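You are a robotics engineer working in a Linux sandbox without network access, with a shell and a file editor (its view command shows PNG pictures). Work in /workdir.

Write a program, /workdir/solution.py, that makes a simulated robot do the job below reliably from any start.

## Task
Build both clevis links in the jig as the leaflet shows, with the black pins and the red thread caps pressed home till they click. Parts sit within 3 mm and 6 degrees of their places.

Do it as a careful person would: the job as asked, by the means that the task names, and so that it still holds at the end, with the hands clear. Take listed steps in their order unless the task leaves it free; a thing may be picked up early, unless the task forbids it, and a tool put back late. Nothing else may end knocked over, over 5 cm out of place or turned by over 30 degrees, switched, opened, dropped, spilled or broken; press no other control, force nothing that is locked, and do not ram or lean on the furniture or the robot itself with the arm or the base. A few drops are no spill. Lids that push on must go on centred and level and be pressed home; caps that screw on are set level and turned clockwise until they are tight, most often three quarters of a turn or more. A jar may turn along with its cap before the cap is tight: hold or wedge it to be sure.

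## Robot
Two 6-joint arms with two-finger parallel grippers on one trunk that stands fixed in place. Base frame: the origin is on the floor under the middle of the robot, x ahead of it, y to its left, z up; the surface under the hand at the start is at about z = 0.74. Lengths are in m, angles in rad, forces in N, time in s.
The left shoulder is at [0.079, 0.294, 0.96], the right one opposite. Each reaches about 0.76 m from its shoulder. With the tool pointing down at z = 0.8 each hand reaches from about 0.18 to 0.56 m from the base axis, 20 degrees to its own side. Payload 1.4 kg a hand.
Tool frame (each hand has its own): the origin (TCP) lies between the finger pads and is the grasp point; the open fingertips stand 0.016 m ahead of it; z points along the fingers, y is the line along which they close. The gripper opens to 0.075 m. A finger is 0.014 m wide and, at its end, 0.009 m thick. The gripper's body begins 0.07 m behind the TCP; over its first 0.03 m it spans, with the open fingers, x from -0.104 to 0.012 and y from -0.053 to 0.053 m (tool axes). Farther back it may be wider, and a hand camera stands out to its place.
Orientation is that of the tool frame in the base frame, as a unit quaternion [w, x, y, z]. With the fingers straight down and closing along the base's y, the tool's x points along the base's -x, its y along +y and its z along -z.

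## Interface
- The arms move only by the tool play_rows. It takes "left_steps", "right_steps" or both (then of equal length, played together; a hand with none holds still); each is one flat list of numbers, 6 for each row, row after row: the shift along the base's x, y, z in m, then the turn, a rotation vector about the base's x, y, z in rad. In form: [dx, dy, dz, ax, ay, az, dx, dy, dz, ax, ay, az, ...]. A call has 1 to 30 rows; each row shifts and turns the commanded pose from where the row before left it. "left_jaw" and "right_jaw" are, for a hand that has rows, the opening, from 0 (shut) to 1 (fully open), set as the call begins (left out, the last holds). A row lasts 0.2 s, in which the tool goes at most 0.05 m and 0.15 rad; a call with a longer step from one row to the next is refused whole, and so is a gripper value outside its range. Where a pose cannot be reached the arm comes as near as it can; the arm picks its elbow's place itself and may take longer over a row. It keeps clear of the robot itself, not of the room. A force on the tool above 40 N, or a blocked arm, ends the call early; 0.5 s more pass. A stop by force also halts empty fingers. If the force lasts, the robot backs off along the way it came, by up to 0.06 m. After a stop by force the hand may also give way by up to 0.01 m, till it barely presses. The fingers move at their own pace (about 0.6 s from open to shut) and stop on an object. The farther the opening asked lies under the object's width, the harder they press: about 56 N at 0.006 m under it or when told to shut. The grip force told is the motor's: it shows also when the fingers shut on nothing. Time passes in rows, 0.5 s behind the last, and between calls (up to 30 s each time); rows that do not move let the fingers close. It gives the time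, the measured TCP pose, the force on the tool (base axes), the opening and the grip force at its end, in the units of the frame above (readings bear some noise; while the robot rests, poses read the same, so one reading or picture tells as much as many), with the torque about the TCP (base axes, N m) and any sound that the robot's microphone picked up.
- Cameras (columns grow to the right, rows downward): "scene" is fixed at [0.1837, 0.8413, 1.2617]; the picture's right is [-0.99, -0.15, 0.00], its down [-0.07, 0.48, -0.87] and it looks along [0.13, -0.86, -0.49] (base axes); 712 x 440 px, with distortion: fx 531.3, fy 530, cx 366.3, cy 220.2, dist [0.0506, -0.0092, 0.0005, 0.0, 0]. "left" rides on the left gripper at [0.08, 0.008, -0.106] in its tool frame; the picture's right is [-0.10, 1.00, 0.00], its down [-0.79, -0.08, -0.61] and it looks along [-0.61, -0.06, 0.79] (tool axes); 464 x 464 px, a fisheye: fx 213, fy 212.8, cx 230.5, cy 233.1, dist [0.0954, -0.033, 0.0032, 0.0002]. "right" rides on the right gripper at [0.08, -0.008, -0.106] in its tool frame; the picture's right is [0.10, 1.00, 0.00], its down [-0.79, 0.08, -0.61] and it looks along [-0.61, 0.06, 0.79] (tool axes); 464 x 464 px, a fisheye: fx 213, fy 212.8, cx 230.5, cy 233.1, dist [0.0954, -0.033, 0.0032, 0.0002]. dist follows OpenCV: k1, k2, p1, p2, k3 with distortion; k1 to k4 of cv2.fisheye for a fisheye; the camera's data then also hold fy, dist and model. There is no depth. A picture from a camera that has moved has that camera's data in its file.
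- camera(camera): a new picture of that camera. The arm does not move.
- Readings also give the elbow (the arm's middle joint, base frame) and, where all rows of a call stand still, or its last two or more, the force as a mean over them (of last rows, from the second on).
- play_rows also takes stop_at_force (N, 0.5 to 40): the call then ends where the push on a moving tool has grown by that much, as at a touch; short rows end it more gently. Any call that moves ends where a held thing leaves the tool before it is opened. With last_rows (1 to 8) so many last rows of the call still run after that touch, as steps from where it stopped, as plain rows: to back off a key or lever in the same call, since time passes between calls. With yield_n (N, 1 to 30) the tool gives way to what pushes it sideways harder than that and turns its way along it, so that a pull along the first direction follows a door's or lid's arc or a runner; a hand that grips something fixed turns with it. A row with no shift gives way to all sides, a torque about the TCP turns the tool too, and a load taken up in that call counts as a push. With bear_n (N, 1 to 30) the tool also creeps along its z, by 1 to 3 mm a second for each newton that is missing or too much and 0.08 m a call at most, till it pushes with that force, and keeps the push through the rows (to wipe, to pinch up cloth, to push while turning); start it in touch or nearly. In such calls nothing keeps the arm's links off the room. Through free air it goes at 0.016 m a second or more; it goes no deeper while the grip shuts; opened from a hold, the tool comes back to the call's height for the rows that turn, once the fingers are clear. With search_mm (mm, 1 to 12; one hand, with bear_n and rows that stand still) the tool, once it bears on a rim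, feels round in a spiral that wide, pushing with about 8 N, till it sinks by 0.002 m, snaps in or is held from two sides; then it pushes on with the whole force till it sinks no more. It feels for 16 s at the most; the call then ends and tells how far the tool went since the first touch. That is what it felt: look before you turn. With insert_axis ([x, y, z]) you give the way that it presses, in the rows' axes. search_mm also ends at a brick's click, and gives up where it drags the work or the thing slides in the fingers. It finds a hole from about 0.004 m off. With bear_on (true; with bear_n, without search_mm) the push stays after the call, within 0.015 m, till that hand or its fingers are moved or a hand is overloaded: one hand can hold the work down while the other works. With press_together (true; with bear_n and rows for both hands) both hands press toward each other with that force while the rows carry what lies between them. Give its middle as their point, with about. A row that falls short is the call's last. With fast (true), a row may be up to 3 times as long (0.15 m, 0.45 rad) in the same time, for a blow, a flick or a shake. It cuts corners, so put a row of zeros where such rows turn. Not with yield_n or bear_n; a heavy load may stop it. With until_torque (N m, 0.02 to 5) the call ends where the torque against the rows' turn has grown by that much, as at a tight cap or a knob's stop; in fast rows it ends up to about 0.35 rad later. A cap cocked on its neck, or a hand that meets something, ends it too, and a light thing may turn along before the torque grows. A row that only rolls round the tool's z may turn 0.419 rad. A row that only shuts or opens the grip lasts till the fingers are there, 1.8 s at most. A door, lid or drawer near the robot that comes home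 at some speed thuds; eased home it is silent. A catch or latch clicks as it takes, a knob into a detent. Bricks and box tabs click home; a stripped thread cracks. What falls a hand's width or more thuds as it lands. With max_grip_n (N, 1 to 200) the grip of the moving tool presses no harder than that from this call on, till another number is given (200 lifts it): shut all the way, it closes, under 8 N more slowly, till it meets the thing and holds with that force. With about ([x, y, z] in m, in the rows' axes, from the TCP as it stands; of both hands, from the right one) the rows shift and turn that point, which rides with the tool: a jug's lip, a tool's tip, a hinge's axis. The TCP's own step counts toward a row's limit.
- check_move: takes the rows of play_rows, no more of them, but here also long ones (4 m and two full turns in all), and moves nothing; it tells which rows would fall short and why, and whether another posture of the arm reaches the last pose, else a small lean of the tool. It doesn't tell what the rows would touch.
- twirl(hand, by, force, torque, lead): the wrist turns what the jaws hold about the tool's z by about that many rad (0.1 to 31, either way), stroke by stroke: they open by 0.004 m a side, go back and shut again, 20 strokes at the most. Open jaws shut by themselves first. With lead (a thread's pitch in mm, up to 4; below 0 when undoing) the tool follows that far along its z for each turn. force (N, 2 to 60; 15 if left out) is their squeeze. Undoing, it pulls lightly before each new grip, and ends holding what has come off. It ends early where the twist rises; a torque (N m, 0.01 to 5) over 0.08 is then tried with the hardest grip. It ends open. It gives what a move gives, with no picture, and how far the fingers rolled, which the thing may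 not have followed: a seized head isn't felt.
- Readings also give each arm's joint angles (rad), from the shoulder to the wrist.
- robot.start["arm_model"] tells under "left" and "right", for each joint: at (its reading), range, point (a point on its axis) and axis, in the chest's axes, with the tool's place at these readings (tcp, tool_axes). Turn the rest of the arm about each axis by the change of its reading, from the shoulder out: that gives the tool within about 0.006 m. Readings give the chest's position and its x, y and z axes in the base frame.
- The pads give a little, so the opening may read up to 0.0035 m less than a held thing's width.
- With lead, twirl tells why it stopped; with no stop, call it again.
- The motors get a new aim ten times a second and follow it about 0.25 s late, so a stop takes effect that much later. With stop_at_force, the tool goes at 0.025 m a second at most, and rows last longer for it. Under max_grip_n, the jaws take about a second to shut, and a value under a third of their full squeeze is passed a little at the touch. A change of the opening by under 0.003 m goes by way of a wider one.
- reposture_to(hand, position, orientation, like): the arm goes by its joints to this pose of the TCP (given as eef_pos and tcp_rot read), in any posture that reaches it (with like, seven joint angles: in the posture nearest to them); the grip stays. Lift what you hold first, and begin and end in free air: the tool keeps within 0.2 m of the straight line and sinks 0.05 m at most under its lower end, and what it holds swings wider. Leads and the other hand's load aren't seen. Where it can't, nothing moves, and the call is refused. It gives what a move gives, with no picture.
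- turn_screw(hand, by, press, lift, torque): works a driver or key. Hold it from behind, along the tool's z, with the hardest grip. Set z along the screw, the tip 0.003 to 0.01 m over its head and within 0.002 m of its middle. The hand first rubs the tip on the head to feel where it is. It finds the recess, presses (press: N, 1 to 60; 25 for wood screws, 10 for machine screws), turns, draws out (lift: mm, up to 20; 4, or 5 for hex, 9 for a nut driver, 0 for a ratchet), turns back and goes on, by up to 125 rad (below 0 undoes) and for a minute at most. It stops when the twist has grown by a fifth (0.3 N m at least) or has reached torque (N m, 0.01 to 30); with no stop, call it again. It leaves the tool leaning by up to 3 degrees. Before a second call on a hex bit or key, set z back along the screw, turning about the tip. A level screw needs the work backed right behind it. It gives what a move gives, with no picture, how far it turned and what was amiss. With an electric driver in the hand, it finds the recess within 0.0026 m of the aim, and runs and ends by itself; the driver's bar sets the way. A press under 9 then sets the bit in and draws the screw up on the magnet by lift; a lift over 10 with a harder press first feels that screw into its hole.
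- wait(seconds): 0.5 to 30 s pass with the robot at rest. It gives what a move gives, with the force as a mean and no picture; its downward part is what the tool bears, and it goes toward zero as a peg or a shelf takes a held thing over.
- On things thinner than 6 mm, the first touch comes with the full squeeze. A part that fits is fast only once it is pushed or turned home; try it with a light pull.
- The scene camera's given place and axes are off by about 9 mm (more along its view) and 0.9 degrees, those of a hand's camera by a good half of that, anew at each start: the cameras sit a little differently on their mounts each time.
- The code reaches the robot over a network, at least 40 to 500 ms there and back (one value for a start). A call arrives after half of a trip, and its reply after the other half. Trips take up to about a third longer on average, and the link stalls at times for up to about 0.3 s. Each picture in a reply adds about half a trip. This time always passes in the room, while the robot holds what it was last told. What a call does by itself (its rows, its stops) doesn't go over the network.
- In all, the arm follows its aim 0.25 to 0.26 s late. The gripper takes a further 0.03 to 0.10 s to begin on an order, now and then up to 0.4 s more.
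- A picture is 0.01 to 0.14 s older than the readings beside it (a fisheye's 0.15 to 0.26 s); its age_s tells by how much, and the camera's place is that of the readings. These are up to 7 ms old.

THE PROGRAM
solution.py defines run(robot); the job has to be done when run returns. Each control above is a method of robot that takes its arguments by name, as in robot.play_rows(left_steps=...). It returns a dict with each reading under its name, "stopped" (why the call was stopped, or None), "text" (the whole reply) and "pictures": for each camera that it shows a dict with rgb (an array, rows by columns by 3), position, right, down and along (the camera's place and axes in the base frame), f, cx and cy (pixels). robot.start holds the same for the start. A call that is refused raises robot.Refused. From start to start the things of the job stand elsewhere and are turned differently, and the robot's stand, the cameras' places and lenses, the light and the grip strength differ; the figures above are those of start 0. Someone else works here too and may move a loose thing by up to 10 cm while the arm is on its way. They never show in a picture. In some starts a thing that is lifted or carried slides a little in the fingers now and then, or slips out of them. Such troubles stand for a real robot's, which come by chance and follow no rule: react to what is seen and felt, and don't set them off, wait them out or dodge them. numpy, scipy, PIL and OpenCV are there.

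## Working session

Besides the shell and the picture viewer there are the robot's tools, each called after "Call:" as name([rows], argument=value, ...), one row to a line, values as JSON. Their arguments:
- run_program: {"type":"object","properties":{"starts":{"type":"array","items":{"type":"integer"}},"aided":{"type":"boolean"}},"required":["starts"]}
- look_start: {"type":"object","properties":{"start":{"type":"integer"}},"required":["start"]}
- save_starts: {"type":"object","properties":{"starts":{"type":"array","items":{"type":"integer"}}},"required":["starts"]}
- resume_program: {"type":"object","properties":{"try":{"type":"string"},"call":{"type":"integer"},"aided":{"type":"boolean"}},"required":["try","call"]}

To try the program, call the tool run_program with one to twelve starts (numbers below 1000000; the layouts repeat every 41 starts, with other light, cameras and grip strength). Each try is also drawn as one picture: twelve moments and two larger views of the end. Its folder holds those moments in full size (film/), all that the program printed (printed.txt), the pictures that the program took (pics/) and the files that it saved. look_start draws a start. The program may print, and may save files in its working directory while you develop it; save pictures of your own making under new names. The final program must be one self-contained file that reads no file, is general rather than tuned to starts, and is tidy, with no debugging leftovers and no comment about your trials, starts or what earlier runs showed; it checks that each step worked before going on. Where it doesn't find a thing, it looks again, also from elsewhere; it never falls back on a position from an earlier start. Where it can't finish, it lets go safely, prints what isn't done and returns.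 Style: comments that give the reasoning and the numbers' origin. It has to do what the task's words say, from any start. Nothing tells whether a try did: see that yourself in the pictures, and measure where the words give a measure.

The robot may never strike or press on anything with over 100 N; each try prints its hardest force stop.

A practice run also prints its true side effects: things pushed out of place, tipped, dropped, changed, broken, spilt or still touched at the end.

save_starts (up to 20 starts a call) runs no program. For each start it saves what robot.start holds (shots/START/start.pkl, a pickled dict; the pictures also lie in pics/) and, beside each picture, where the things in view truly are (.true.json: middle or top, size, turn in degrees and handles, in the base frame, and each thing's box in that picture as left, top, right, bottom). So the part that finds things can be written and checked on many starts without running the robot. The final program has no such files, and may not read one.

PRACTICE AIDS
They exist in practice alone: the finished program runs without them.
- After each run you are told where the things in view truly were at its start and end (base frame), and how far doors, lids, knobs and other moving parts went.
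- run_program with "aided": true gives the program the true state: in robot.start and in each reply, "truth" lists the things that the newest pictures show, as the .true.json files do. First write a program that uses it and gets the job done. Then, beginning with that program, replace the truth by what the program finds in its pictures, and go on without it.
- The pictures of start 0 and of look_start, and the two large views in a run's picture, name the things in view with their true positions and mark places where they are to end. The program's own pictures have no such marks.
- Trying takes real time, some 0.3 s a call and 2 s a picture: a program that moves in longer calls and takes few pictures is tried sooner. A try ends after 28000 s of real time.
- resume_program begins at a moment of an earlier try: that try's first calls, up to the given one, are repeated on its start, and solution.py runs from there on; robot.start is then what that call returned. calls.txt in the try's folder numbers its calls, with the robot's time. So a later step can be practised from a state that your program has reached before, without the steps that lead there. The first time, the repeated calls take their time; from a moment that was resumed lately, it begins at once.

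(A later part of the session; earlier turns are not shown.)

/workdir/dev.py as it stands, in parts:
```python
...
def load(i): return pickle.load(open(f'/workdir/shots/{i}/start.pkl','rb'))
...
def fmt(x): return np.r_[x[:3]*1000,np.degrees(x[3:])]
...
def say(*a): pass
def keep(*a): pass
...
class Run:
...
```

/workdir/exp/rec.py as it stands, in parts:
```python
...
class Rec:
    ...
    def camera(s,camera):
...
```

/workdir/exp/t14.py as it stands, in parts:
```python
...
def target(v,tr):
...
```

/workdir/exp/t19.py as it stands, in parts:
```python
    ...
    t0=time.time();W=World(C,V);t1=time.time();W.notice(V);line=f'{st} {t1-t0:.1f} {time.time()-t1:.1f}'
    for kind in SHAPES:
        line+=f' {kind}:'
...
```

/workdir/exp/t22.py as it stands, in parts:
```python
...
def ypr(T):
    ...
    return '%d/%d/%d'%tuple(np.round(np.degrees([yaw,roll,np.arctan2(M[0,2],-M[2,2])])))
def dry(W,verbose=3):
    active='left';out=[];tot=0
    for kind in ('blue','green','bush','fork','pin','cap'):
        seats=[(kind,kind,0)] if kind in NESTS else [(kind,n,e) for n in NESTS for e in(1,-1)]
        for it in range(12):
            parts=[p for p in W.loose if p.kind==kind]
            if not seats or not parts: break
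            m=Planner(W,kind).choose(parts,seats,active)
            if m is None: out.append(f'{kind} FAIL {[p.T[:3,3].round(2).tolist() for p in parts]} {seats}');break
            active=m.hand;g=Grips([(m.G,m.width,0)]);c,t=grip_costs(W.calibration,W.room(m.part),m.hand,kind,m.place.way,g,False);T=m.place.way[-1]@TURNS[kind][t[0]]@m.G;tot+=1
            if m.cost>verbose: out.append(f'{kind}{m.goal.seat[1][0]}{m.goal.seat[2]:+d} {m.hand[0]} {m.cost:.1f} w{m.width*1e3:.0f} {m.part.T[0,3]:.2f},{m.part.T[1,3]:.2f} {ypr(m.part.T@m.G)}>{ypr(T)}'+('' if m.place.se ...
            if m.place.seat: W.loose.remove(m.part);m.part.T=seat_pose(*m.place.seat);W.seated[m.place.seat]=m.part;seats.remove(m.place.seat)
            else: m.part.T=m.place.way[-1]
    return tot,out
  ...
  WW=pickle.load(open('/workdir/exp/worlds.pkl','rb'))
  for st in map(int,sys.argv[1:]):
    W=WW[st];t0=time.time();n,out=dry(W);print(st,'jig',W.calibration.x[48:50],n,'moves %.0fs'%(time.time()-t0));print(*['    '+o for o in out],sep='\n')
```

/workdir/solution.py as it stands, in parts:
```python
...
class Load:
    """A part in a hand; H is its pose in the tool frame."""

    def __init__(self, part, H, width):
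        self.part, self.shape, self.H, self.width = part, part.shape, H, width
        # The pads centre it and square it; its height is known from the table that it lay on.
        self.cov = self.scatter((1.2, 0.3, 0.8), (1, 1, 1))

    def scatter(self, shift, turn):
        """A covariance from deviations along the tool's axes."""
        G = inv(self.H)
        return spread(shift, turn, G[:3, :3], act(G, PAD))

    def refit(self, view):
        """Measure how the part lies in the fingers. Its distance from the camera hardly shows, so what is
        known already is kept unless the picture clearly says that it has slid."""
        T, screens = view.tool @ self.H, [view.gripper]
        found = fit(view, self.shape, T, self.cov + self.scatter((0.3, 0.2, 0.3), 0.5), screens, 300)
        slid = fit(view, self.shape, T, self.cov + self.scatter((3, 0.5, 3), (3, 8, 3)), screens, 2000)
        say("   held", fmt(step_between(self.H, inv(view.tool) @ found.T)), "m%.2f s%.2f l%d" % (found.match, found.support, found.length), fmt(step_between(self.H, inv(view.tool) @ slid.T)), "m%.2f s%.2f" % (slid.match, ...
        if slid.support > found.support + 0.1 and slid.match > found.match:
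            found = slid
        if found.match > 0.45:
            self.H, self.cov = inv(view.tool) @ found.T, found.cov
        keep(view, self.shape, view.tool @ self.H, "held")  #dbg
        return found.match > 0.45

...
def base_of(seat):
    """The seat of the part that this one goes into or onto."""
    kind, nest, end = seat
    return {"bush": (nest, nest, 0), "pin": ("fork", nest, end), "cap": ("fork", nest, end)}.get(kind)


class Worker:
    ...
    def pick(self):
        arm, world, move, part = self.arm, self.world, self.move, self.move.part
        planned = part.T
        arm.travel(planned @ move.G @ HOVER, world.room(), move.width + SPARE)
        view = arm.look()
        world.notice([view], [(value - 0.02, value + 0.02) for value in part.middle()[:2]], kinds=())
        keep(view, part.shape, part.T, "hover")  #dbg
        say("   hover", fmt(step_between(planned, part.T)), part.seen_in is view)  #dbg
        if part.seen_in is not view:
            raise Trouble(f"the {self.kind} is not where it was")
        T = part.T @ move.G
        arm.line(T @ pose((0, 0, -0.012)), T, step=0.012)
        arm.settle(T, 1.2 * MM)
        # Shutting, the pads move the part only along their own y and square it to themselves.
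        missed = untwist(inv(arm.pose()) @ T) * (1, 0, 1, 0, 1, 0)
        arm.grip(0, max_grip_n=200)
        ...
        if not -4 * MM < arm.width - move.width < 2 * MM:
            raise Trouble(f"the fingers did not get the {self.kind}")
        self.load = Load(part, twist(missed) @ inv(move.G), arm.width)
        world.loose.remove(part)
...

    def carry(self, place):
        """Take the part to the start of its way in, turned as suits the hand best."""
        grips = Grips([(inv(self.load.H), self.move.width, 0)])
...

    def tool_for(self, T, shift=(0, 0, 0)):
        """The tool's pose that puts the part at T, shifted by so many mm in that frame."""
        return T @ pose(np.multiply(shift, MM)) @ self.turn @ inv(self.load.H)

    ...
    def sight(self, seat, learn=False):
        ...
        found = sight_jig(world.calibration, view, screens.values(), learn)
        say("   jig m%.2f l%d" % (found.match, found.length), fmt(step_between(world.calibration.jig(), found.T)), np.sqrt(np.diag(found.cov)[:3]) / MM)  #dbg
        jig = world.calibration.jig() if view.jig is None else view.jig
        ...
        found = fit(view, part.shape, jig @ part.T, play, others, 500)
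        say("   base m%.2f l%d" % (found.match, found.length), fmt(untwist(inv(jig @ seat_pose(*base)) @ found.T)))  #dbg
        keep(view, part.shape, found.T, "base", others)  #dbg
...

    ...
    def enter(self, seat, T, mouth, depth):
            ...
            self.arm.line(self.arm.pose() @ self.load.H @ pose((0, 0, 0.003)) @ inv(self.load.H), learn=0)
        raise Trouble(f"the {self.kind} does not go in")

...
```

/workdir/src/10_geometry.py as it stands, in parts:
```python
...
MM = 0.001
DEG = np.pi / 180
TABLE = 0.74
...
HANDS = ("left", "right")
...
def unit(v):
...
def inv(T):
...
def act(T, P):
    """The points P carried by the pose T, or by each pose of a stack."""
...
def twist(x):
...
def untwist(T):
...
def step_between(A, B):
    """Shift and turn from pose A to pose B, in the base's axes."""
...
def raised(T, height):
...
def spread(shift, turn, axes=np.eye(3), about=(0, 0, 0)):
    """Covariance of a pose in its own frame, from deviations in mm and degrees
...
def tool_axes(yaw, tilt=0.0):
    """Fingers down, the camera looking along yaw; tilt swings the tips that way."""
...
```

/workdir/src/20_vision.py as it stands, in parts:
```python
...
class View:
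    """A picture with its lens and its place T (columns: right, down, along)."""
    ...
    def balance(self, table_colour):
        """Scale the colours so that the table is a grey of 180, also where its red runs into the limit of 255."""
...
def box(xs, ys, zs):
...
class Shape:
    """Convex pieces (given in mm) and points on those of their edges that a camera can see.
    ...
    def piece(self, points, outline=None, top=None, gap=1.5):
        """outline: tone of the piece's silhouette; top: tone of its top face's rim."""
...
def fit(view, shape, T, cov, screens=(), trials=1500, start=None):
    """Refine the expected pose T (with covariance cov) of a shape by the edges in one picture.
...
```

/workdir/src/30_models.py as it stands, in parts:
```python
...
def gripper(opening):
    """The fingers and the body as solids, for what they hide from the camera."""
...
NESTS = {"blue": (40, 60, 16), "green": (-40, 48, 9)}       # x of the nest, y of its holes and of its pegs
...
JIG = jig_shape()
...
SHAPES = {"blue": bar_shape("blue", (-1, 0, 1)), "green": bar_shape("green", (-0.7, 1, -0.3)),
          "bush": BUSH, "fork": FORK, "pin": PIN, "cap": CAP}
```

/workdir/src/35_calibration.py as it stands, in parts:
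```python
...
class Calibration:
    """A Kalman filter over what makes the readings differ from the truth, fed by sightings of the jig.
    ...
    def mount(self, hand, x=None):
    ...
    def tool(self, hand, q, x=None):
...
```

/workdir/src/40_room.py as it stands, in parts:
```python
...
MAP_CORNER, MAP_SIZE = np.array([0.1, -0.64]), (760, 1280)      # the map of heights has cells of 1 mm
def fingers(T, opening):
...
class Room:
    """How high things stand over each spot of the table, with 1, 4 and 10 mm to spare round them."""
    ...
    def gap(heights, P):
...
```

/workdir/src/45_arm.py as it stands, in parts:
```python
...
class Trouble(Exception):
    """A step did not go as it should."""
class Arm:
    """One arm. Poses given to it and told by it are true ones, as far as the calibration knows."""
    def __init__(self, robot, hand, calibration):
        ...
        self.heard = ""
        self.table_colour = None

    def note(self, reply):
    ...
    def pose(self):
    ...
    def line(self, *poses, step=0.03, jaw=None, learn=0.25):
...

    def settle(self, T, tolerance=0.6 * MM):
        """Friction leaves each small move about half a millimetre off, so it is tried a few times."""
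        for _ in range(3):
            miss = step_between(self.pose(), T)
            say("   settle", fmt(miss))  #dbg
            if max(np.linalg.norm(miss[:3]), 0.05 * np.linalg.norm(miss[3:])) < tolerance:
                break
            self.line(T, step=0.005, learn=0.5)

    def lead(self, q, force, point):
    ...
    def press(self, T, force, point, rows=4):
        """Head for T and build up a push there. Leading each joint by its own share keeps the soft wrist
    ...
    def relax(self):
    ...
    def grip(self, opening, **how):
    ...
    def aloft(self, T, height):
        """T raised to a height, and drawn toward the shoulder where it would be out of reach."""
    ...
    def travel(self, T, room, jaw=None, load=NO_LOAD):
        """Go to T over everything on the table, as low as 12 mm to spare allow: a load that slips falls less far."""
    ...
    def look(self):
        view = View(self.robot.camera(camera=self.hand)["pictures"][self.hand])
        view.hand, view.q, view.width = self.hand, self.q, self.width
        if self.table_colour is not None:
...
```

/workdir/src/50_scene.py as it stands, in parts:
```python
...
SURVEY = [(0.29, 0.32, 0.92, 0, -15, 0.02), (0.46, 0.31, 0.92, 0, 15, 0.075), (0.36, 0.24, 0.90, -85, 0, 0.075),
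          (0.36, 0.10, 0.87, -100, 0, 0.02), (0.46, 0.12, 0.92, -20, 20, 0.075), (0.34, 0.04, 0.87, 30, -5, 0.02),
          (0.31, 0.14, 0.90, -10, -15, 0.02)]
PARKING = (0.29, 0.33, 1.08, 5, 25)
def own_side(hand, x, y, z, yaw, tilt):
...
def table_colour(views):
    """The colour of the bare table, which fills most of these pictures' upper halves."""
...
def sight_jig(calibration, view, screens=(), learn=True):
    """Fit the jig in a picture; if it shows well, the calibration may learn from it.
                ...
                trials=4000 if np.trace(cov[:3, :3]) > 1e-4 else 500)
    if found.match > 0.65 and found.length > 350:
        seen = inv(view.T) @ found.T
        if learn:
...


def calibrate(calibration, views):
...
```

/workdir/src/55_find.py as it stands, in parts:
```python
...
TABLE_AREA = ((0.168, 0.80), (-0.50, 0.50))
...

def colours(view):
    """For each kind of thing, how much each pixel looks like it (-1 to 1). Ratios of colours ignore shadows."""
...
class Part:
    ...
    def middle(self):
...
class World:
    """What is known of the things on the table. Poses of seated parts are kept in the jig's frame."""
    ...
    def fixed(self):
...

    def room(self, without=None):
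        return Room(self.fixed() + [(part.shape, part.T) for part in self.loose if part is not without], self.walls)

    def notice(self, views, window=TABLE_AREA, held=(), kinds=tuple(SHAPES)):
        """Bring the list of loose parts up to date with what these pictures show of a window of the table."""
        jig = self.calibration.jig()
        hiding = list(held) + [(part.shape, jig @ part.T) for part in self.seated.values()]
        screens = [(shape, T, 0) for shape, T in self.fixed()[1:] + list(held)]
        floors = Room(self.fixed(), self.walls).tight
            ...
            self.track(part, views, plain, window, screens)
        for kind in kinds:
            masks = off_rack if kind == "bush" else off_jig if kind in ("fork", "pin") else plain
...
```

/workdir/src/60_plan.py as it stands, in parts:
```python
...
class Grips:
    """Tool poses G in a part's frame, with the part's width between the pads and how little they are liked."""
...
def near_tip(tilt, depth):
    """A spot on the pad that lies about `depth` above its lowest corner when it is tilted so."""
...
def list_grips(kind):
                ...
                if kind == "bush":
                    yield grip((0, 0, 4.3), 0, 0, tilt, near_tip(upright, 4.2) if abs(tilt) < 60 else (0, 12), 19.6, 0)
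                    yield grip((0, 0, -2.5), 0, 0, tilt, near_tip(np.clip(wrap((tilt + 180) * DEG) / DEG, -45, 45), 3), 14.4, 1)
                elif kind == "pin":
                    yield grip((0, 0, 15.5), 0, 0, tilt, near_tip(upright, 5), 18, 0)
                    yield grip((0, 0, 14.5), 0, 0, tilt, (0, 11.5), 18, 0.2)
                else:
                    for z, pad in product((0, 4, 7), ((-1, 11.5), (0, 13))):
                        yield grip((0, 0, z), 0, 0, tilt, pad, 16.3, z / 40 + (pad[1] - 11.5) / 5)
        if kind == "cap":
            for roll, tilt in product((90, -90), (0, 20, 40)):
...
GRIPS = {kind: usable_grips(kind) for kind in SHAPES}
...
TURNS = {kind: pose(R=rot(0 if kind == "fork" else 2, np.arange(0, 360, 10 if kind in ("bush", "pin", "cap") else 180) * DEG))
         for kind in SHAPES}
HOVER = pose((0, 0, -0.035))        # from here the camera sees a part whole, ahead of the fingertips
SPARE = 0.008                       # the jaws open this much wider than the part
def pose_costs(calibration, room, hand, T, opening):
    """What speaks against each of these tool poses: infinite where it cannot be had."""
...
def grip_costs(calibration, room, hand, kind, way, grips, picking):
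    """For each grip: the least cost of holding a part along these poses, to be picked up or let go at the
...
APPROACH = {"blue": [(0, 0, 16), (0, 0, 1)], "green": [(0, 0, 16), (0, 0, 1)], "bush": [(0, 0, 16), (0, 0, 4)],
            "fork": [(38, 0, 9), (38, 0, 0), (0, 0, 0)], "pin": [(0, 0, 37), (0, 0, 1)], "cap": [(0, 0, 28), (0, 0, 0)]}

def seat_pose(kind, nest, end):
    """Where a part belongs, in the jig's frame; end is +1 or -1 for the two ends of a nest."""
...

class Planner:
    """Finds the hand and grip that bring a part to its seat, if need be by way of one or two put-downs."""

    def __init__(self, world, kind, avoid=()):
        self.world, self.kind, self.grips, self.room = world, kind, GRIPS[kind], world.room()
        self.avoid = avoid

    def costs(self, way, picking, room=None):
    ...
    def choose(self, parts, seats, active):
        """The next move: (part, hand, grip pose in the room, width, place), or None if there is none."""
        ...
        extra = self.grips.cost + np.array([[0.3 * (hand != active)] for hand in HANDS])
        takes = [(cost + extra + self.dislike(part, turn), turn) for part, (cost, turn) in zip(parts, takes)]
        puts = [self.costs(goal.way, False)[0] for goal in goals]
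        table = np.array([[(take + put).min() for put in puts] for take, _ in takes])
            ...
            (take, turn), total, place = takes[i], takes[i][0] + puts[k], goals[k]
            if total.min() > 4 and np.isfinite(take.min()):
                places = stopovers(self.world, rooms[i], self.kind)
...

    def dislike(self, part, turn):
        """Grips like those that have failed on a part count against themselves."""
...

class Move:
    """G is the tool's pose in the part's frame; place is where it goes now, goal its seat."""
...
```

View /workdir/v/a.png

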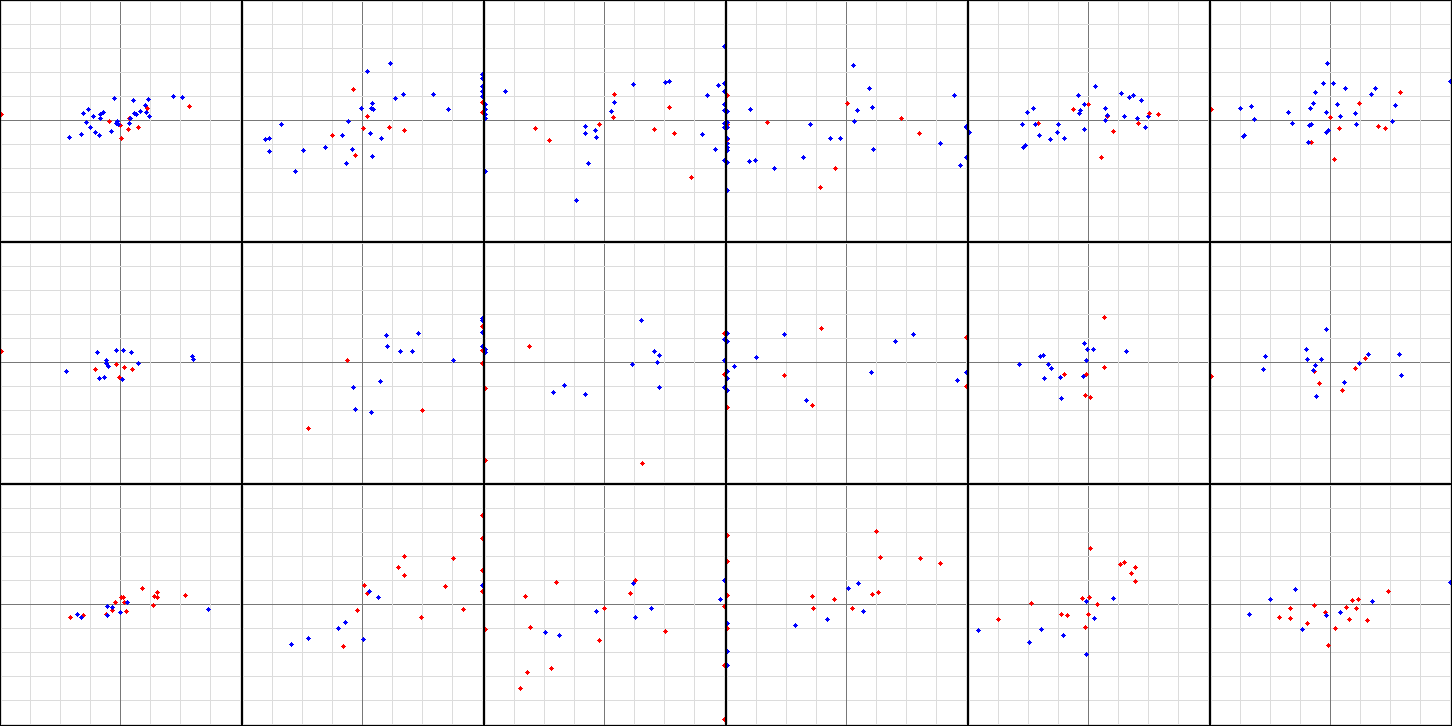

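```bash
cd /workdir && cat > src/70_skills.py <<'E'


# ---------------------------------------------------------------- handling one part

PAD = np.array([0, 0, 11 * MM])             # where the pads hold, in the tool frame
# How far (mm) a part is from its seat when its leading end meets the peg, the hole or the stud.
MOUTH = {"blue": 9.3, "green": 9.3, "bush": 8.6, "pin": 29.7, "cap": 20.0}
# The chamfers catch a part from about 1.4 mm off, so these tries (mm) cover 3.5 mm round the aim.
TRIES = [(0, 0), (0, 0)] + [(r * np.cos(a), r * np.sin(a)) for r, angles in ((1.3, (0, 180, 90, 270)), (2.4, range(0, 360, 60)))
                            for a in np.multiply(angles, DEG)]
TOP = {"blue": 4.5, "green": 4.5, "bush": 5.5, "pin": 21.5, "cap": 11.0}       # the face to press on, along z (mm)


class Load:
    """A part in a hand; H is its pose in the tool frame."""

    def __init__(self, part, H):
        self.part, self.shape, self.H, self.prior, self.match = part, part.shape, H, H, 0.0
        # The pads centre it and square it; its height is known from the table that it lay on.
        self.cov = self.scatter((1.3, 0.3, 1.0), (1, 1.2, 1.5 if part.kind in NESTS else 1))

    def scatter(self, shift, turn):
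        """A covariance from deviations along the tool's axes."""
        G = inv(self.H)
        return spread(shift, turn, G[:3, :3], act(G, PAD))

    def refit(self, view):
        """Measure how the part lies in the fingers. Its distance from the camera hardly shows, so the
        fit starts from how it was gripped, unless the picture clearly says that it has slid since."""
        screens, wide = [(gripper(view.width + 2 * MM), view.tool, 0)], self.scatter((3, 0.5, 3), (3, 7, 3))
        found = fit(view, self.shape, view.tool @ self.prior, self.cov, screens, 500)
        say("held", fmt(step_between(self.H, inv(view.tool) @ found.T)), "m%.2f s%.2f l%d" % (found.match, found.support, found.length))  #dbg
        if found.match < max(self.match - 0.15, 0.5):
            slid = fit(view, self.shape, view.tool @ self.H, wide, screens, 3000)
            say("SLID?", fmt(step_between(self.H, inv(view.tool) @ slid.T)), "m%.2f>%.2f s%.2f>%.2f" % (found.match, slid.match, found.support, slid.support))  #dbg
            if slid.match + slid.support > found.match + found.support + 0.25:
                found, self.prior = slid, inv(view.tool) @ slid.T
        if found.match > 0.45:
            self.H, self.match = inv(view.tool) @ found.T, found.match
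        keep(view, self.shape, view.tool @ self.H, "held", screens)  #dbg
        return found.match > 0.45

    def shift(self, by):
        """Take the part to lie farther by this vector (tool axes) than the pictures had it."""
        self.H, self.prior = pose(by) @ self.H, pose(by) @ self.prior
        self.cov = self.cov * 0.5 + self.scatter(0.2, 0.7)

    def points(self):
        return act(self.H, np.vstack(self.shape.corners)[::3])


def base_of(seat):
    """The seat of the part that this one goes into or onto."""
    kind, nest, end = seat
    return {"bush": (nest, nest, 0), "pin": ("fork", nest, end), "cap": ("fork", nest, end)}.get(kind)


class Worker:
    """One arm making one move."""

    def __init__(self, arm, world, move):
        self.arm, self.world, self.move, self.part, self.kind = arm, world, move, move.part, move.part.kind
        self.seat = move.place.seat
        self.load = self.picked_at = self.turn = self.view = self.jig = self.target = None

    # ---- picking up and putting down

    def approach(self):
        """Go up to the part and look at it; False if it no longer lies as the plan had it."""
        arm, world, move, part = self.arm, self.world, self.move, self.part
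        planned = part.T
        arm.travel(planned @ move.G @ HOVER, world.room(), move.width + SPARE)
        view = arm.look()
        world.notice([view], around(part.middle(), 0.05))
        keep(view, part.shape, part.T, "hover")  #dbg
        say("hover", fmt(step_between(planned, part.T)), part.seen_in is view)  #dbg
        if part.seen_in is not view or part not in world.loose:
            return False
        cost = pose_costs(world.calibration, world.room(part), arm.hand, raised(part.T @ move.G, 2 * MM)[None],
                          np.array([move.width + SPARE]))
        return np.isfinite(cost[0])

    def pick(self):
        arm, move = self.arm, self.move
        T = self.part.T @ move.G
        arm.line(T @ pose((0, 0, -0.028)), T @ pose((0, 0, -0.02)), T, step=0.011)
        arm.settle(T)
        # Shutting, the pads move the part only along their own y and square it to themselves.
        missed = untwist(inv(arm.pose()) @ T) * (1, 0, 1, 0, 1, 0)
        arm.grip(0)
        say("width", arm.width / MM, move.width / MM, fmt(missed))  #dbg
        if not -4 * MM < arm.width - move.width < 2 * MM:
            raise Trouble(f"the fingers did not get the {self.kind}")
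        self.load, self.picked_at = Load(self.part, twist(missed) @ inv(move.G)), arm.pose()
        self.world.loose.remove(self.part)
        arm.line(raised(arm.pose(), 0.022), step=0.012)
        if not self.load.refit(arm.look()):
            raise Trouble(f"the {self.kind} does not lie in the fingers as it should")

    def holding(self):
        return self.load is not None and self.arm.width > 5 * MM

    def carry(self):
        """Take the part to the start of its way in, turned as suits the hand best."""
        room, way = self.world.room(), self.move.place.way
        cost, turn = grip_costs(self.world.calibration, room, self.arm.hand, self.kind, way,
                                Grips([(inv(self.load.H), self.move.width, 0)]), False)
        say("carry", cost, turn)  #dbg
        self.turn, self.target = TURNS[self.kind][turn[0] if np.isfinite(cost[0]) else self.move.turn], None
        self.arm.travel(self.tool_for(way[0]), room, load=self.load.points())

    def let_go(self):
        self.arm.grip(self.move.width + SPARE)
        self.load = None
        self.arm.line(raised(self.arm.pose(), 0.02), step=0.01)

    def set_down(self, T):
        """Lower the part until it rests, and leave it there; T is the tool's pose for that."""
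        self.arm.line(raised(T, 4 * MM), raised(T, -2 * MM), step=0.004, learn=0)
        self.arm.relax()
        self.part.T = self.arm.pose() @ self.load.H
        self.let_go()
        self.world.loose.append(self.part)

    def put_down(self):
        self.carry()
        self.load.refit(self.arm.look())
        self.set_down(self.tool_for(self.move.place.way[-1]))
        self.part.T = self.move.place.way[-1] @ self.turn

    def put_back(self):
        """After a failure: draw the part out the way it went in, and lay it where it came from."""
        if self.target is not None:
            out = inv(self.move.place.way[-1]) @ self.move.place.way[-2]
            self.arm.line(self.tool_for(self.target @ out), step=0.005, learn=0)
        self.arm.travel(raised(self.picked_at, 0.02), self.world.room(), load=self.load.points())
        self.set_down(self.picked_at)

    # ---- fitting a part; self.target is its seat as the last picture had it

    def tool_for(self, T, shift=(0, 0, 0)):
        """The tool's pose that puts the part at T, shifted by so many mm in that frame."""
        return T @ pose(np.multiply(shift, MM)) @ self.turn @ inv(self.load.H)

    def offset(self):
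        """Where the part is, in mm from its seat."""
        return (inv(self.target) @ self.arm.pose() @ self.load.H)[:3, 3] / MM

    def sight(self, learn=False):
        """Look at the part and its seat together."""
        world, view, base = self.world, self.arm.look(), base_of(self.seat)
        jig = world.calibration.jig()
        screens = {seat: (part.shape, jig @ part.T, 1.5 * MM) for seat, part in world.seated.items()}
        if self.load:
            if not self.holding():
                raise Trouble(f"the {self.kind} has slipped out")
            self.load.refit(view)
        screens[self.seat] = self.part.shape, view.tool @ self.load.H if self.load else jig @ seat_pose(*self.seat), 1.5 * MM
        found = sight_jig(world.calibration, view, screens.values(), learn)
        say("jig m%.2f l%d" % (found.match, found.length), fmt(step_between(world.calibration.jig(), found.T)), np.sqrt(np.diag(found.cov)[:3]) / MM)  #dbg
        self.view, self.jig = view, world.calibration.jig() if view.jig is None else view.jig
        keep(view, JIG, self.jig, "jig", screens.values())  #dbg
        self.target = self.jig @ seat_pose(*self.seat)
        if base:
            # A bar has about a degree of play on its pegs; a fork slides between its rails until it is pinned.
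            part, slides = world.seated[base], self.kind == "pin" and self.load is not None
            play = spread((1.2 if slides else 0.4, 0.5, 0.2), (0.2, 0.2, 0.8))
            others = [view.gripper] + [screen for seat, screen in screens.items() if seat != base]
            found = fit(view, part.shape, self.jig @ seat_pose(*base), play, others, 500)
            say("base m%.2f l%d" % (found.match, found.length), fmt(untwist(inv(self.jig @ seat_pose(*base)) @ found.T)))  #dbg
            keep(view, part.shape, found.T, "base", others)  #dbg
            if found.match > 0.5 and found.length > 80:
                part.T = inv(self.jig) @ found.T
            self.target = self.jig @ part.T @ inv(seat_pose(*base)) @ seat_pose(*self.seat)

    def line_up(self, shift, tolerance):
        """Bring the part to its seat, shifted so, till a picture shows it there within the tolerances (mm)."""
        for _ in range(4):
            self.arm.line(self.tool_for(self.target, shift), step=0.006, learn=0.3)
            self.sight()
            say("line_up", self.offset() - shift, fmt(step_between(self.tool_for(self.target, shift), self.arm.pose()))[3:])  #dbg
            if np.linalg.norm((self.offset() - shift) / tolerance) < 1:
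                break

    def advance(self, shift):
        """Move slowly where the part may touch: the soft arm pushes with under 1 N for each mm held back."""
        self.arm.line(self.tool_for(self.target, shift), step=0.0025, learn=0)
        say("advance", np.array(shift), self.offset(), self.arm.heard)  #dbg
        return self.offset()

    def enter(self):
        """Get the part's leading end onto the pegs or the stud, or into the hole."""
        mouth = MOUTH[self.kind]
        for x, y in TRIES:
            self.line_up((x, y, mouth + 3.5), (0.9, 0.9, 4))
            depth = mouth - self.advance((x, y, mouth - 8))[2]
            if depth > (2.5 if self.kind == "bush" else 4):
                return
            self.sight()
            # It stands on the rim, whose height is known: that tells how far from the camera it truly is.
            ray = unit(self.load.H[:3, 3] - self.world.calibration.mount(self.arm.hand)[:3, 3])
            along = ray @ self.view.tool[:3, :3].T @ self.target[:3, 2]
            farther = np.clip((mouth - 0.5 - self.offset()[2]) * along / (along ** 2 + 0.25), -2, 2)
            say("BLOCKED", self.offset(), farther)  #dbg
            self.load.shift(ray * farther * MM)
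            self.advance(self.offset() * (1, 1, 0) + (0, 0, mouth + 3.5))
        raise Trouble(f"the {self.kind} does not go in")

    def clicked(self):
        """The catch snaps as it takes, and pops if it is pulled out again."""
        heard = self.arm.heard
        return max(heard.rfind("snap"), heard.rfind("click")) > heard.rfind("pop")

    def push_on(self, T, point, forces):
        """Press toward the seat with growing force, until a click."""
        for force in forces:
            if not self.clicked():
                self.arm.press(T, -self.target[:3, 2] * force, point)
                say("press", force, fmt(step_between(T, self.arm.pose())), self.arm.heard)  #dbg
        self.arm.relax()

    def poke(self, forces):
        """Press on the part's top with the fingertips, for when the fingers that held it were in the way."""
        arm, tip = self.arm, np.array([0.5, 0, 16]) * MM
        R, top = arm.pose()[:3, :3], act(self.target, (0, 0, TOP[self.kind] * MM))
        on, back = pose(top - R @ tip, R), pose(self.target[:3, 2] * 0.014)
        arm.line(raised(back @ on, 0.02 * (self.kind == "cap")))
        arm.grip(0.006)
        arm.line(back @ on, step=0.008)
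        arm.settle(back @ on)
        arm.line(on, step=0.004, learn=0)
        self.push_on(on, tip, forces)
        arm.line(back @ on, raised(back @ on, 0.015), step=0.008, learn=0)
        arm.grip(self.move.width + SPARE)

    def inspect(self):
        """How far the part that was let go lies from its seat, in mm along the seat's axes; None if it is not there."""
        self.sight()
        free = spread((3, 0.6, 0.3), (0.3, 0.3, 1)) if self.kind == "fork" else spread((0.4, 0.4, 2.5), 1.5)
        others = [(part.shape, raised(self.jig @ part.T, -2 * MM), 0) for part in self.world.seated.values()]
        found = fit(self.view, self.part.shape, self.target, free, [self.view.gripper] + others)
        say("SEATED m%.2f l%d" % (found.match, found.length), fmt(untwist(inv(self.target) @ found.T)))  #dbg
        keep(self.view, self.part.shape, found.T, "seated", others)  #dbg
        if found.match > 0.5:
            return (inv(self.target) @ found.T)[:3, 3] / MM

    def drop_in(self):
        """A bar or a bush: the fingertips meet the work first, and it falls the last bit."""
        self.enter()
        self.push_on(self.tool_for(self.target), self.load.H[:3, 3], (2,))
        self.let_go()
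        off = self.inspect()
        if off is not None and off[2] > 1.8:
            self.poke((6,))
            off = self.inspect()
        return off is not None and off[2] < 1.8

    def snap_in(self):
        """A pin or a cap. About 5 N make it click; over 12 N sideways would bend the wrist too far."""
        self.enter()
        for goal, _ in product((12, 2), range(3)):
            at = self.offset()[2]
            if at > goal + 3 and not self.clicked():
                self.advance((0, 0, max(goal, at - 14)))
        if self.offset()[2] > 9:
            raise Trouble(f"the {self.kind} sticks")
        self.push_on(self.tool_for(self.target), self.load.H[:3, 3], (5, 8, 11))
        self.let_go()
        for _ in range(3):
            if not self.clicked() and self.inspect() is not None:
                self.poke((5, 8, 11) if self.kind == "cap" else (6, 12, 20))
        self.inspect()  #dbg
        return self.clicked()

    def slide_in(self):
        """A fork is set on the plate outside its rails, which then guide its round nose."""
        self.line_up((38, 0, 2), (4, 1.5, 3))
        for lift in (0, 1, -1.5, 2, 0, -1):
            self.line_up((30, 0, lift), (4, 1.2, 1.2))
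            self.advance((12, 0, lift))
            self.sight()
            # The saddle's end stops it just past its place.
            self.advance((-5, 0, lift))
            self.sight()
            say("slid to", self.offset())  #dbg
            if self.offset()[0] < 1.2:
                break
            self.advance((32, 0, lift))
        else:
            raise Trouble("the fork does not slide on")
        self.arm.relax()
        self.let_go()
        off = self.inspect()
        return off is None or abs(off[0]) < 2.5

    def fit_in(self):
        self.carry()
        self.sight(learn=True)
        self.arm.heard = ""
        if {"fork": self.slide_in, "pin": self.snap_in, "cap": self.snap_in}.get(self.kind, self.drop_in)():
            self.part.T = seat_pose(*self.seat)
            self.world.seated[self.seat] = self.part
        else:
            raise Trouble(f"the {self.kind} is not home")
E
cat > src/80_job.py <<'E'


# ---------------------------------------------------------------- the whole job

ORDER = ("blue", "green", "bush", "fork", "pin", "cap")         # the leaflet's steps
NAMES = {"blue": "bar", "green": "bar", "bush": "bush", "fork": "fork", "pin": "lock pin", "cap": "thread cap"}
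SEARCH_POINTS = [(x, y, TABLE) for y in (-0.38, -0.22, -0.07, 0.07, 0.22, 0.38) for x in (0.27, 0.44, 0.62)]


def seats_of(kind):
    return [(kind, kind, 0)] if kind in NESTS else [(kind, nest, end) for nest in NESTS for end in (1, -1)]


def step_before(seat):
    kind, nest, end = seat
    return None if kind in NESTS else (nest, nest, 0) if kind == "bush" else (ORDER[ORDER.index(kind) - 1], nest, end)


class Job:
    def __init__(self, robot):
        self.robot, self.calibration = robot, Calibration()
        self.arms = {hand: Arm(robot, hand, self.calibration) for hand in HANDS}
        self.world, self.active = None, None

    def room(self):
        if self.world:
            return self.world.room()
        # Until the table has been seen, the hands keep high over it and away from its far end and sides.
        walls = np.zeros(MAP_SIZE, np.float32)
        walls[470:] = walls[:, :200] = walls[:, -200:] = 2
        return Room([(Shape().piece(box((100, 700), (-600, 600), (740, 800))), np.eye(4))], walls)

    def park(self):
        self.arms[self.active].travel(own_side(self.active, *PARKING), self.room())

    def use(self, hand):
        """The hands cannot come within 0.2 m of each other, so one waits aside while the other works."""
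        if self.active != hand:
            self.park()
        self.active = hand
        return self.arms[hand]

    def look_round(self):
        views = []
        # The hand that starts nearer the middle goes first; the other is already nearer its parking place.
        order = sorted(HANDS, key=lambda hand: abs(self.arms[hand].read[1, 3]))
        self.active = order[1]
        for hand in order:
            arm, own = self.use(hand), []
            for *place, opening in SURVEY:
                arm.travel(own_side(hand, *place), self.room(), opening)
                own.append(arm.look())
            arm.table_colour = table_colour(own)
            for view in own:
                view.balance(arm.table_colour)
            views += own
        if not calibrate(self.calibration, views):
            raise Trouble("the jig was not found")
        self.world = World(self.calibration, views)
        self.world.notice(views)
        say("found", [part.kind for part in self.world.loose])  #dbg

    def look_at(self, point, yaw):
        """Notice what lies round a point of the table, from 0.2 m off and about along yaw."""
        options = [(turn, tilt, back) for turn in np.arange(-90, 91, 15) * DEG for tilt in np.arange(-20, 51, 10) * DEG
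                   for back in (0.09, 0.13)]
        T = np.array([pose(point, tool_axes(turn, tilt)) @ pose((0.02, 0, -back)) for turn, tilt, back in options])
        room = self.room()
        costs = {hand: pose_costs(self.calibration, room, hand, T, np.full(len(T), 0.02)) + 0.8 * (hand != self.active)
                 + [abs(turn - yaw) + 2 * abs(tilt + 0.1) + 5 * back for turn, tilt, back in options]
                 + np.where(room.gap(room.wide, fingers(T, 0.02)) > 0.015, 0, np.inf) for hand in HANDS}
        hand = min(HANDS, key=lambda hand: costs[hand].min())
        if np.isfinite(costs[hand].min()):
            arm = self.use(hand)
            arm.travel(T[costs[hand].argmin()], room, 0.02)
            self.world.notice([arm.look()], around(point, 0.14))
            say("look_at", np.array(point), hand, [part.kind for part in self.world.loose])  #dbg

    def search(self, kind, wanted, last_seen):
        """Look for missing parts: first where one was last, then all over the table, from two sides."""
        rack = [] if self.world.rack is None else [self.world.rack[:3, 3]]
        spots = [(last_seen, yaw) for yaw in (0, 1, -1) if last_seen is not None]
        for point, yaw in spots + [(point, yaw) for yaw in (-0.3, 0.9) for point in rack + SEARCH_POINTS]:
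            if len(self.world.parts(kind)) >= wanted:
                break
            self.look_at(np.r_[point[:2], TABLE], yaw)

    def recover(self, worker):
        """Get the hand empty and clear, and find the part again."""
        arm, part, world = worker.arm, worker.part, self.world
        if worker.load:
            arm.relax()
        if worker.holding():
            worker.put_back()
        else:
            worker.load = None
            arm.grip(max(arm.width + 0.004, worker.move.width + SPARE))
            arm.line(arm.aloft(arm.pose(), arm.pose()[2, 3] + 0.03), step=0.015)
        where = part.middle() if part in world.loose else arm.pose()[:3, 3]
        if part in world.loose:
            world.loose.remove(part)
        count = len(world.parts(part.kind))
        known = world.parts(part.kind)
        self.search(part.kind, count + 1, where)
        for other in world.parts(part.kind):
            if other not in known:
                other.failures = part.failures + 1

    def step(self, kind, seats):
        """One move of one part; False if there is none to make."""
        move = Planner(self.world, kind).choose(self.world.parts(kind), seats, self.active)
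        if move is None:
            return False
        say("MOVE", move.goal.seat, move.hand, "cost %.1f" % move.cost, move.part.T[:3, 3], ypr(move.part.T @ move.G), "direct" if move.place.seat else "via %s" % move.place.way[-1][:3, 3])  #dbg
        worker = Worker(self.use(move.hand), self.world, move)
        try:
            if not worker.approach():
                say("REPLAN")  #dbg
                if move.part.seen_in is not worker.arm.seen:
                    self.recover(worker)
                move.part.failures += 0.3
            else:
                worker.pick()
                worker.fit_in() if move.place.seat else worker.put_down()
        except Trouble as trouble:
            say("TROUBLE", trouble)  #dbg
            self.recover(worker)
        return True

    def build(self):
        for kind in ORDER:
            searched = False
            for _ in range(4 * len(seats_of(kind)) + 6):
                seats = [seat for seat in seats_of(kind) if seat not in self.world.seated
                         and step_before(seat) in (None, *self.world.seated)]
                if not seats:
                    break
                if not (self.world.parts(kind) and self.step(kind, seats)):
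                    if searched:
                        break
                    searched = True
                    self.search(kind, len(self.world.parts(kind)) + 1, None)

    def undone(self):
        seated = self.world.seated if self.world else {}
        return [seat for kind in ORDER for seat in seats_of(kind) if seat not in seated]
E
python3 - <<'E'
p='/workdir/src/45_arm.py';s=open(p).read()
s=s.replace('''    def settle(self, T, tolerance=0.6 * MM):
        """Friction leaves each small move about half a millimetre off, so it is tried a few times."""
        for _ in range(3):
            miss = step_between(self.pose(), T)
            say("   settle", fmt(miss))  #dbg
            if max(np.linalg.norm(miss[:3]), 0.05 * np.linalg.norm(miss[3:])) < tolerance:
                break
            self.line(T, step=0.005, learn=0.5)
''','''    def settle(self, T):
        """Friction leaves each move about a millimetre off, so it may take a few tries to get nearer than that."""
        for slack in (1, 1, 1.2, 1.5, 1.5):
            miss = step_between(self.pose(), T)[:3] / MM
            say("settle", miss)  #dbg
            if np.linalg.norm(miss / (1.8, 1.8, 1.0)) < slack:
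                break
            self.line(T, step=0.005, learn=0.3)
''')
s=s.replace('''        self.table_colour = None
''','''        self.table_colour = self.seen = None
''')
s=s.replace('''        view = View(self.robot.camera(camera=self.hand)["pictures"][self.hand])
''','''        reply = self.robot.camera(camera=self.hand)
        self.heard += str(reply.get("heard", ""))
        self.seen = view = View(reply["pictures"][self.hand])
''')
open(p,'w').write(s)
p='/workdir/src/50_scene.py';s=open(p).read()
s=s.replace("    if found.match > 0.65 and found.length > 350:\n","    if found.match > 0.65 and found.length > (350 if np.trace(cov[:3, :3]) > 1e-4 else 150):\n")
open(p,'w').write(s)
p='/workdir/src/55_find.py';s=open(p).read()
s=s.replace("def notice(self, views, window=TABLE_AREA, held=(), kinds=tuple(SHAPES)):","def notice(self, views, window=TABLE_AREA):").replace("for kind in kinds:","for kind in SHAPES:")
s=s.replace("hiding = list(held) + [","hiding = [").replace("self.fixed()[1:] + list(held)]","self.fixed()[1:]]")
s=s.replace('''    def room(self, without=None):''','''    def parts(self, kind):
        return [part for part in self.loose if part.kind == kind]

    def room(self, without=None):''')
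s=s.replace('''def colours(view):''','''def around(point, reach):
    """A window of the table."""
    return [(max(value - reach, low), min(value + reach, high)) for value, (low, high) in zip(point, TABLE_AREA)]


def colours(view):''')
open(p,'w').write(s)
p='/workdir/src/60_plan.py';s=open(p).read()
s=s.replace("near_tip(upright, 4.2) if","near_tip(upright, 3.6) if")
s=s.replace('''                    yield grip((0, 0, 15.5), 0, 0, tilt, near_tip(upright, 5), 18, 0)
''','''                    yield grip((0, 0, 17), 0, 0, tilt, near_tip(upright, 4), 18, 0)
''')
s=s.replace('''                        yield grip((0, 0, z), 0, 0, tilt, pad, 16.3, z / 40 + (pad[1] - 11.5) / 5)
''','''                        # Seen along its axis, its distance from the camera does not matter.
                        askew = abs(np.sin((tilt - 37) * DEG))
                        yield grip((0, 0, z), 0, 0, tilt, pad, 16.3, abs(z - 3) / 30 + (pad[1] - 11.5) / 5 + 2.5 * askew)
''')
s=s.replace('''"pin": [(0, 0, 37), (0, 0, 1)], "cap": [(0, 0, 28), (0, 0, 0)]}''','''"pin": [(0, 0, 37), (0, 0, -2)], "cap": [(0, 0, 28), (0, 0, -2.5)]}''')
s=s.replace('''    def __init__(self, world, kind, avoid=()):
        self.world, self.kind, self.grips, self.room = world, kind, GRIPS[kind], world.room()
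        self.avoid = avoid
''','''    def __init__(self, world, kind):
        self.world, self.kind, self.grips, self.room = world, kind, GRIPS[kind], world.room()
''')
a=s.index("    def dislike(");b=s.index("class Move:")
s=s[:a].rstrip()+"\n\n\n"+s[b:]
s=s.replace('''        takes = [(cost + extra + self.dislike(part, turn), turn) for part, (cost, turn) in zip(parts, takes)]
''','''        # After failures chance has a say, so that the same grip is not tried over and over.
        takes = [(cost + extra + min(part.failures, 3) * CHANCE.random(cost.shape), turn)
                 for part, (cost, turn) in zip(parts, takes)]
''')
s=s.replace('''class Planner:''','''CHANCE = np.random.default_rng(0)


class Planner:''')
s=s.replace("if total.min() > 4 and","if total.min() > 5 and")
open(p,'w').write(s)
E
export OMP_NUM_THREADS=1; python3 - <<'E'
exec(open('dev.py').read())
R=Run(13,8);k=[k for k in R.kept if k['name']=='cap' and k['tag']=='held'][0];print('cap axis in tool',(inv(k['tool'])@k['T'])[:3,2]);G=grip((0,0,0),0,0,90,(0,11),16,0)[0];print(inv(G)[:3,2])
E
sed -i 's/for st in map(int,sys.argv\[1:\]):/for st in map(int,sys.argv[1:]):/; s/def dry(W,verbose=3)/def dry(W,verbose=3.6)/' exp/t22.py; (python3 exp/t22.py 3 7 11 12 16 20 > v/p1.txt 2>&1 &) ; python3 exp/t22.py 4 8 14 19 27 28 > v/p2.txt 2>&1; sleep 20; cat v/p1.txt v/p2.txt | cut -c1-150
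```

```text
cap axis in tool [ 0.98  0.   -0.22]
[-1.  0. -0.]
load 2.8233001232147217 {'blue': 527, 'green': 518, 'bush': 47, 'fork': 666, 'pin': 68, 'cap': 210}
4 jig [0.39 0.05] 19 moves 26s
    capb+1 l 3.9 w16 0.50,-0.12 -168/0/-35>90/0/-35
    capg+1 r 9.2 w22 0.51,-0.20 101/0/0>-60/0/0 via 0.42,-0.14,0.748
    capg+1 l 3.7 w16 0.42,-0.14 -150/10/0>-90/0/0
8 jig [0.29 0.09] 18 moves 9s
    capg+1 l 4.4 w16 0.45,-0.08 -6/-10/12>-92/0/12
    capb+1 l 4.2 w16 0.45,-0.12 -4/0/30>-92/0/30
14 jig [0.24 0.05] 16 moves 31s
    fork FAIL [[0.19, 0.31, 0.75]] [('fork', 'green', 1)]
    capb+1 l 3.8 w16 0.38,-0.21 -180/0/-35>90/10/-35
    cap FAIL [[0.38, -0.17, 0.76]] [('cap', 'green', -1)]
19 jig [ 0.39 -0.  ] 20 moves 45s
    capg+1 r 8.6 w22 0.54,-0.24 65/0/0>-90/0/0 via 0.38,-0.22,0.748
    capb+1 r 9.0 w22 0.53,-0.28 65/0/0>0/0/30 via 0.52,0.05,0.748
27 jig [0.25 0.1 ] 19 moves 32s
    capg-1 r 3.8 w16 0.40,-0.13 -1/0/12>91/10/12
    capg+1 r 10.3 w22 0.39,-0.21 -91/0/0>90/0/0 via 0.42,-0.01,0.748
    capg+1 r 4.8 w16 0.42,-0.01 0/0/30>91/10/30
28 jig [0.35 0.15] 18 moves 12s
    capb+1 l 4.2 w16 0.51,-0.04 2/0/22>-89/0/22
    capg+1 l 4.3 w16 0.51,-0.08 2/-10/22>-89/0/22
```

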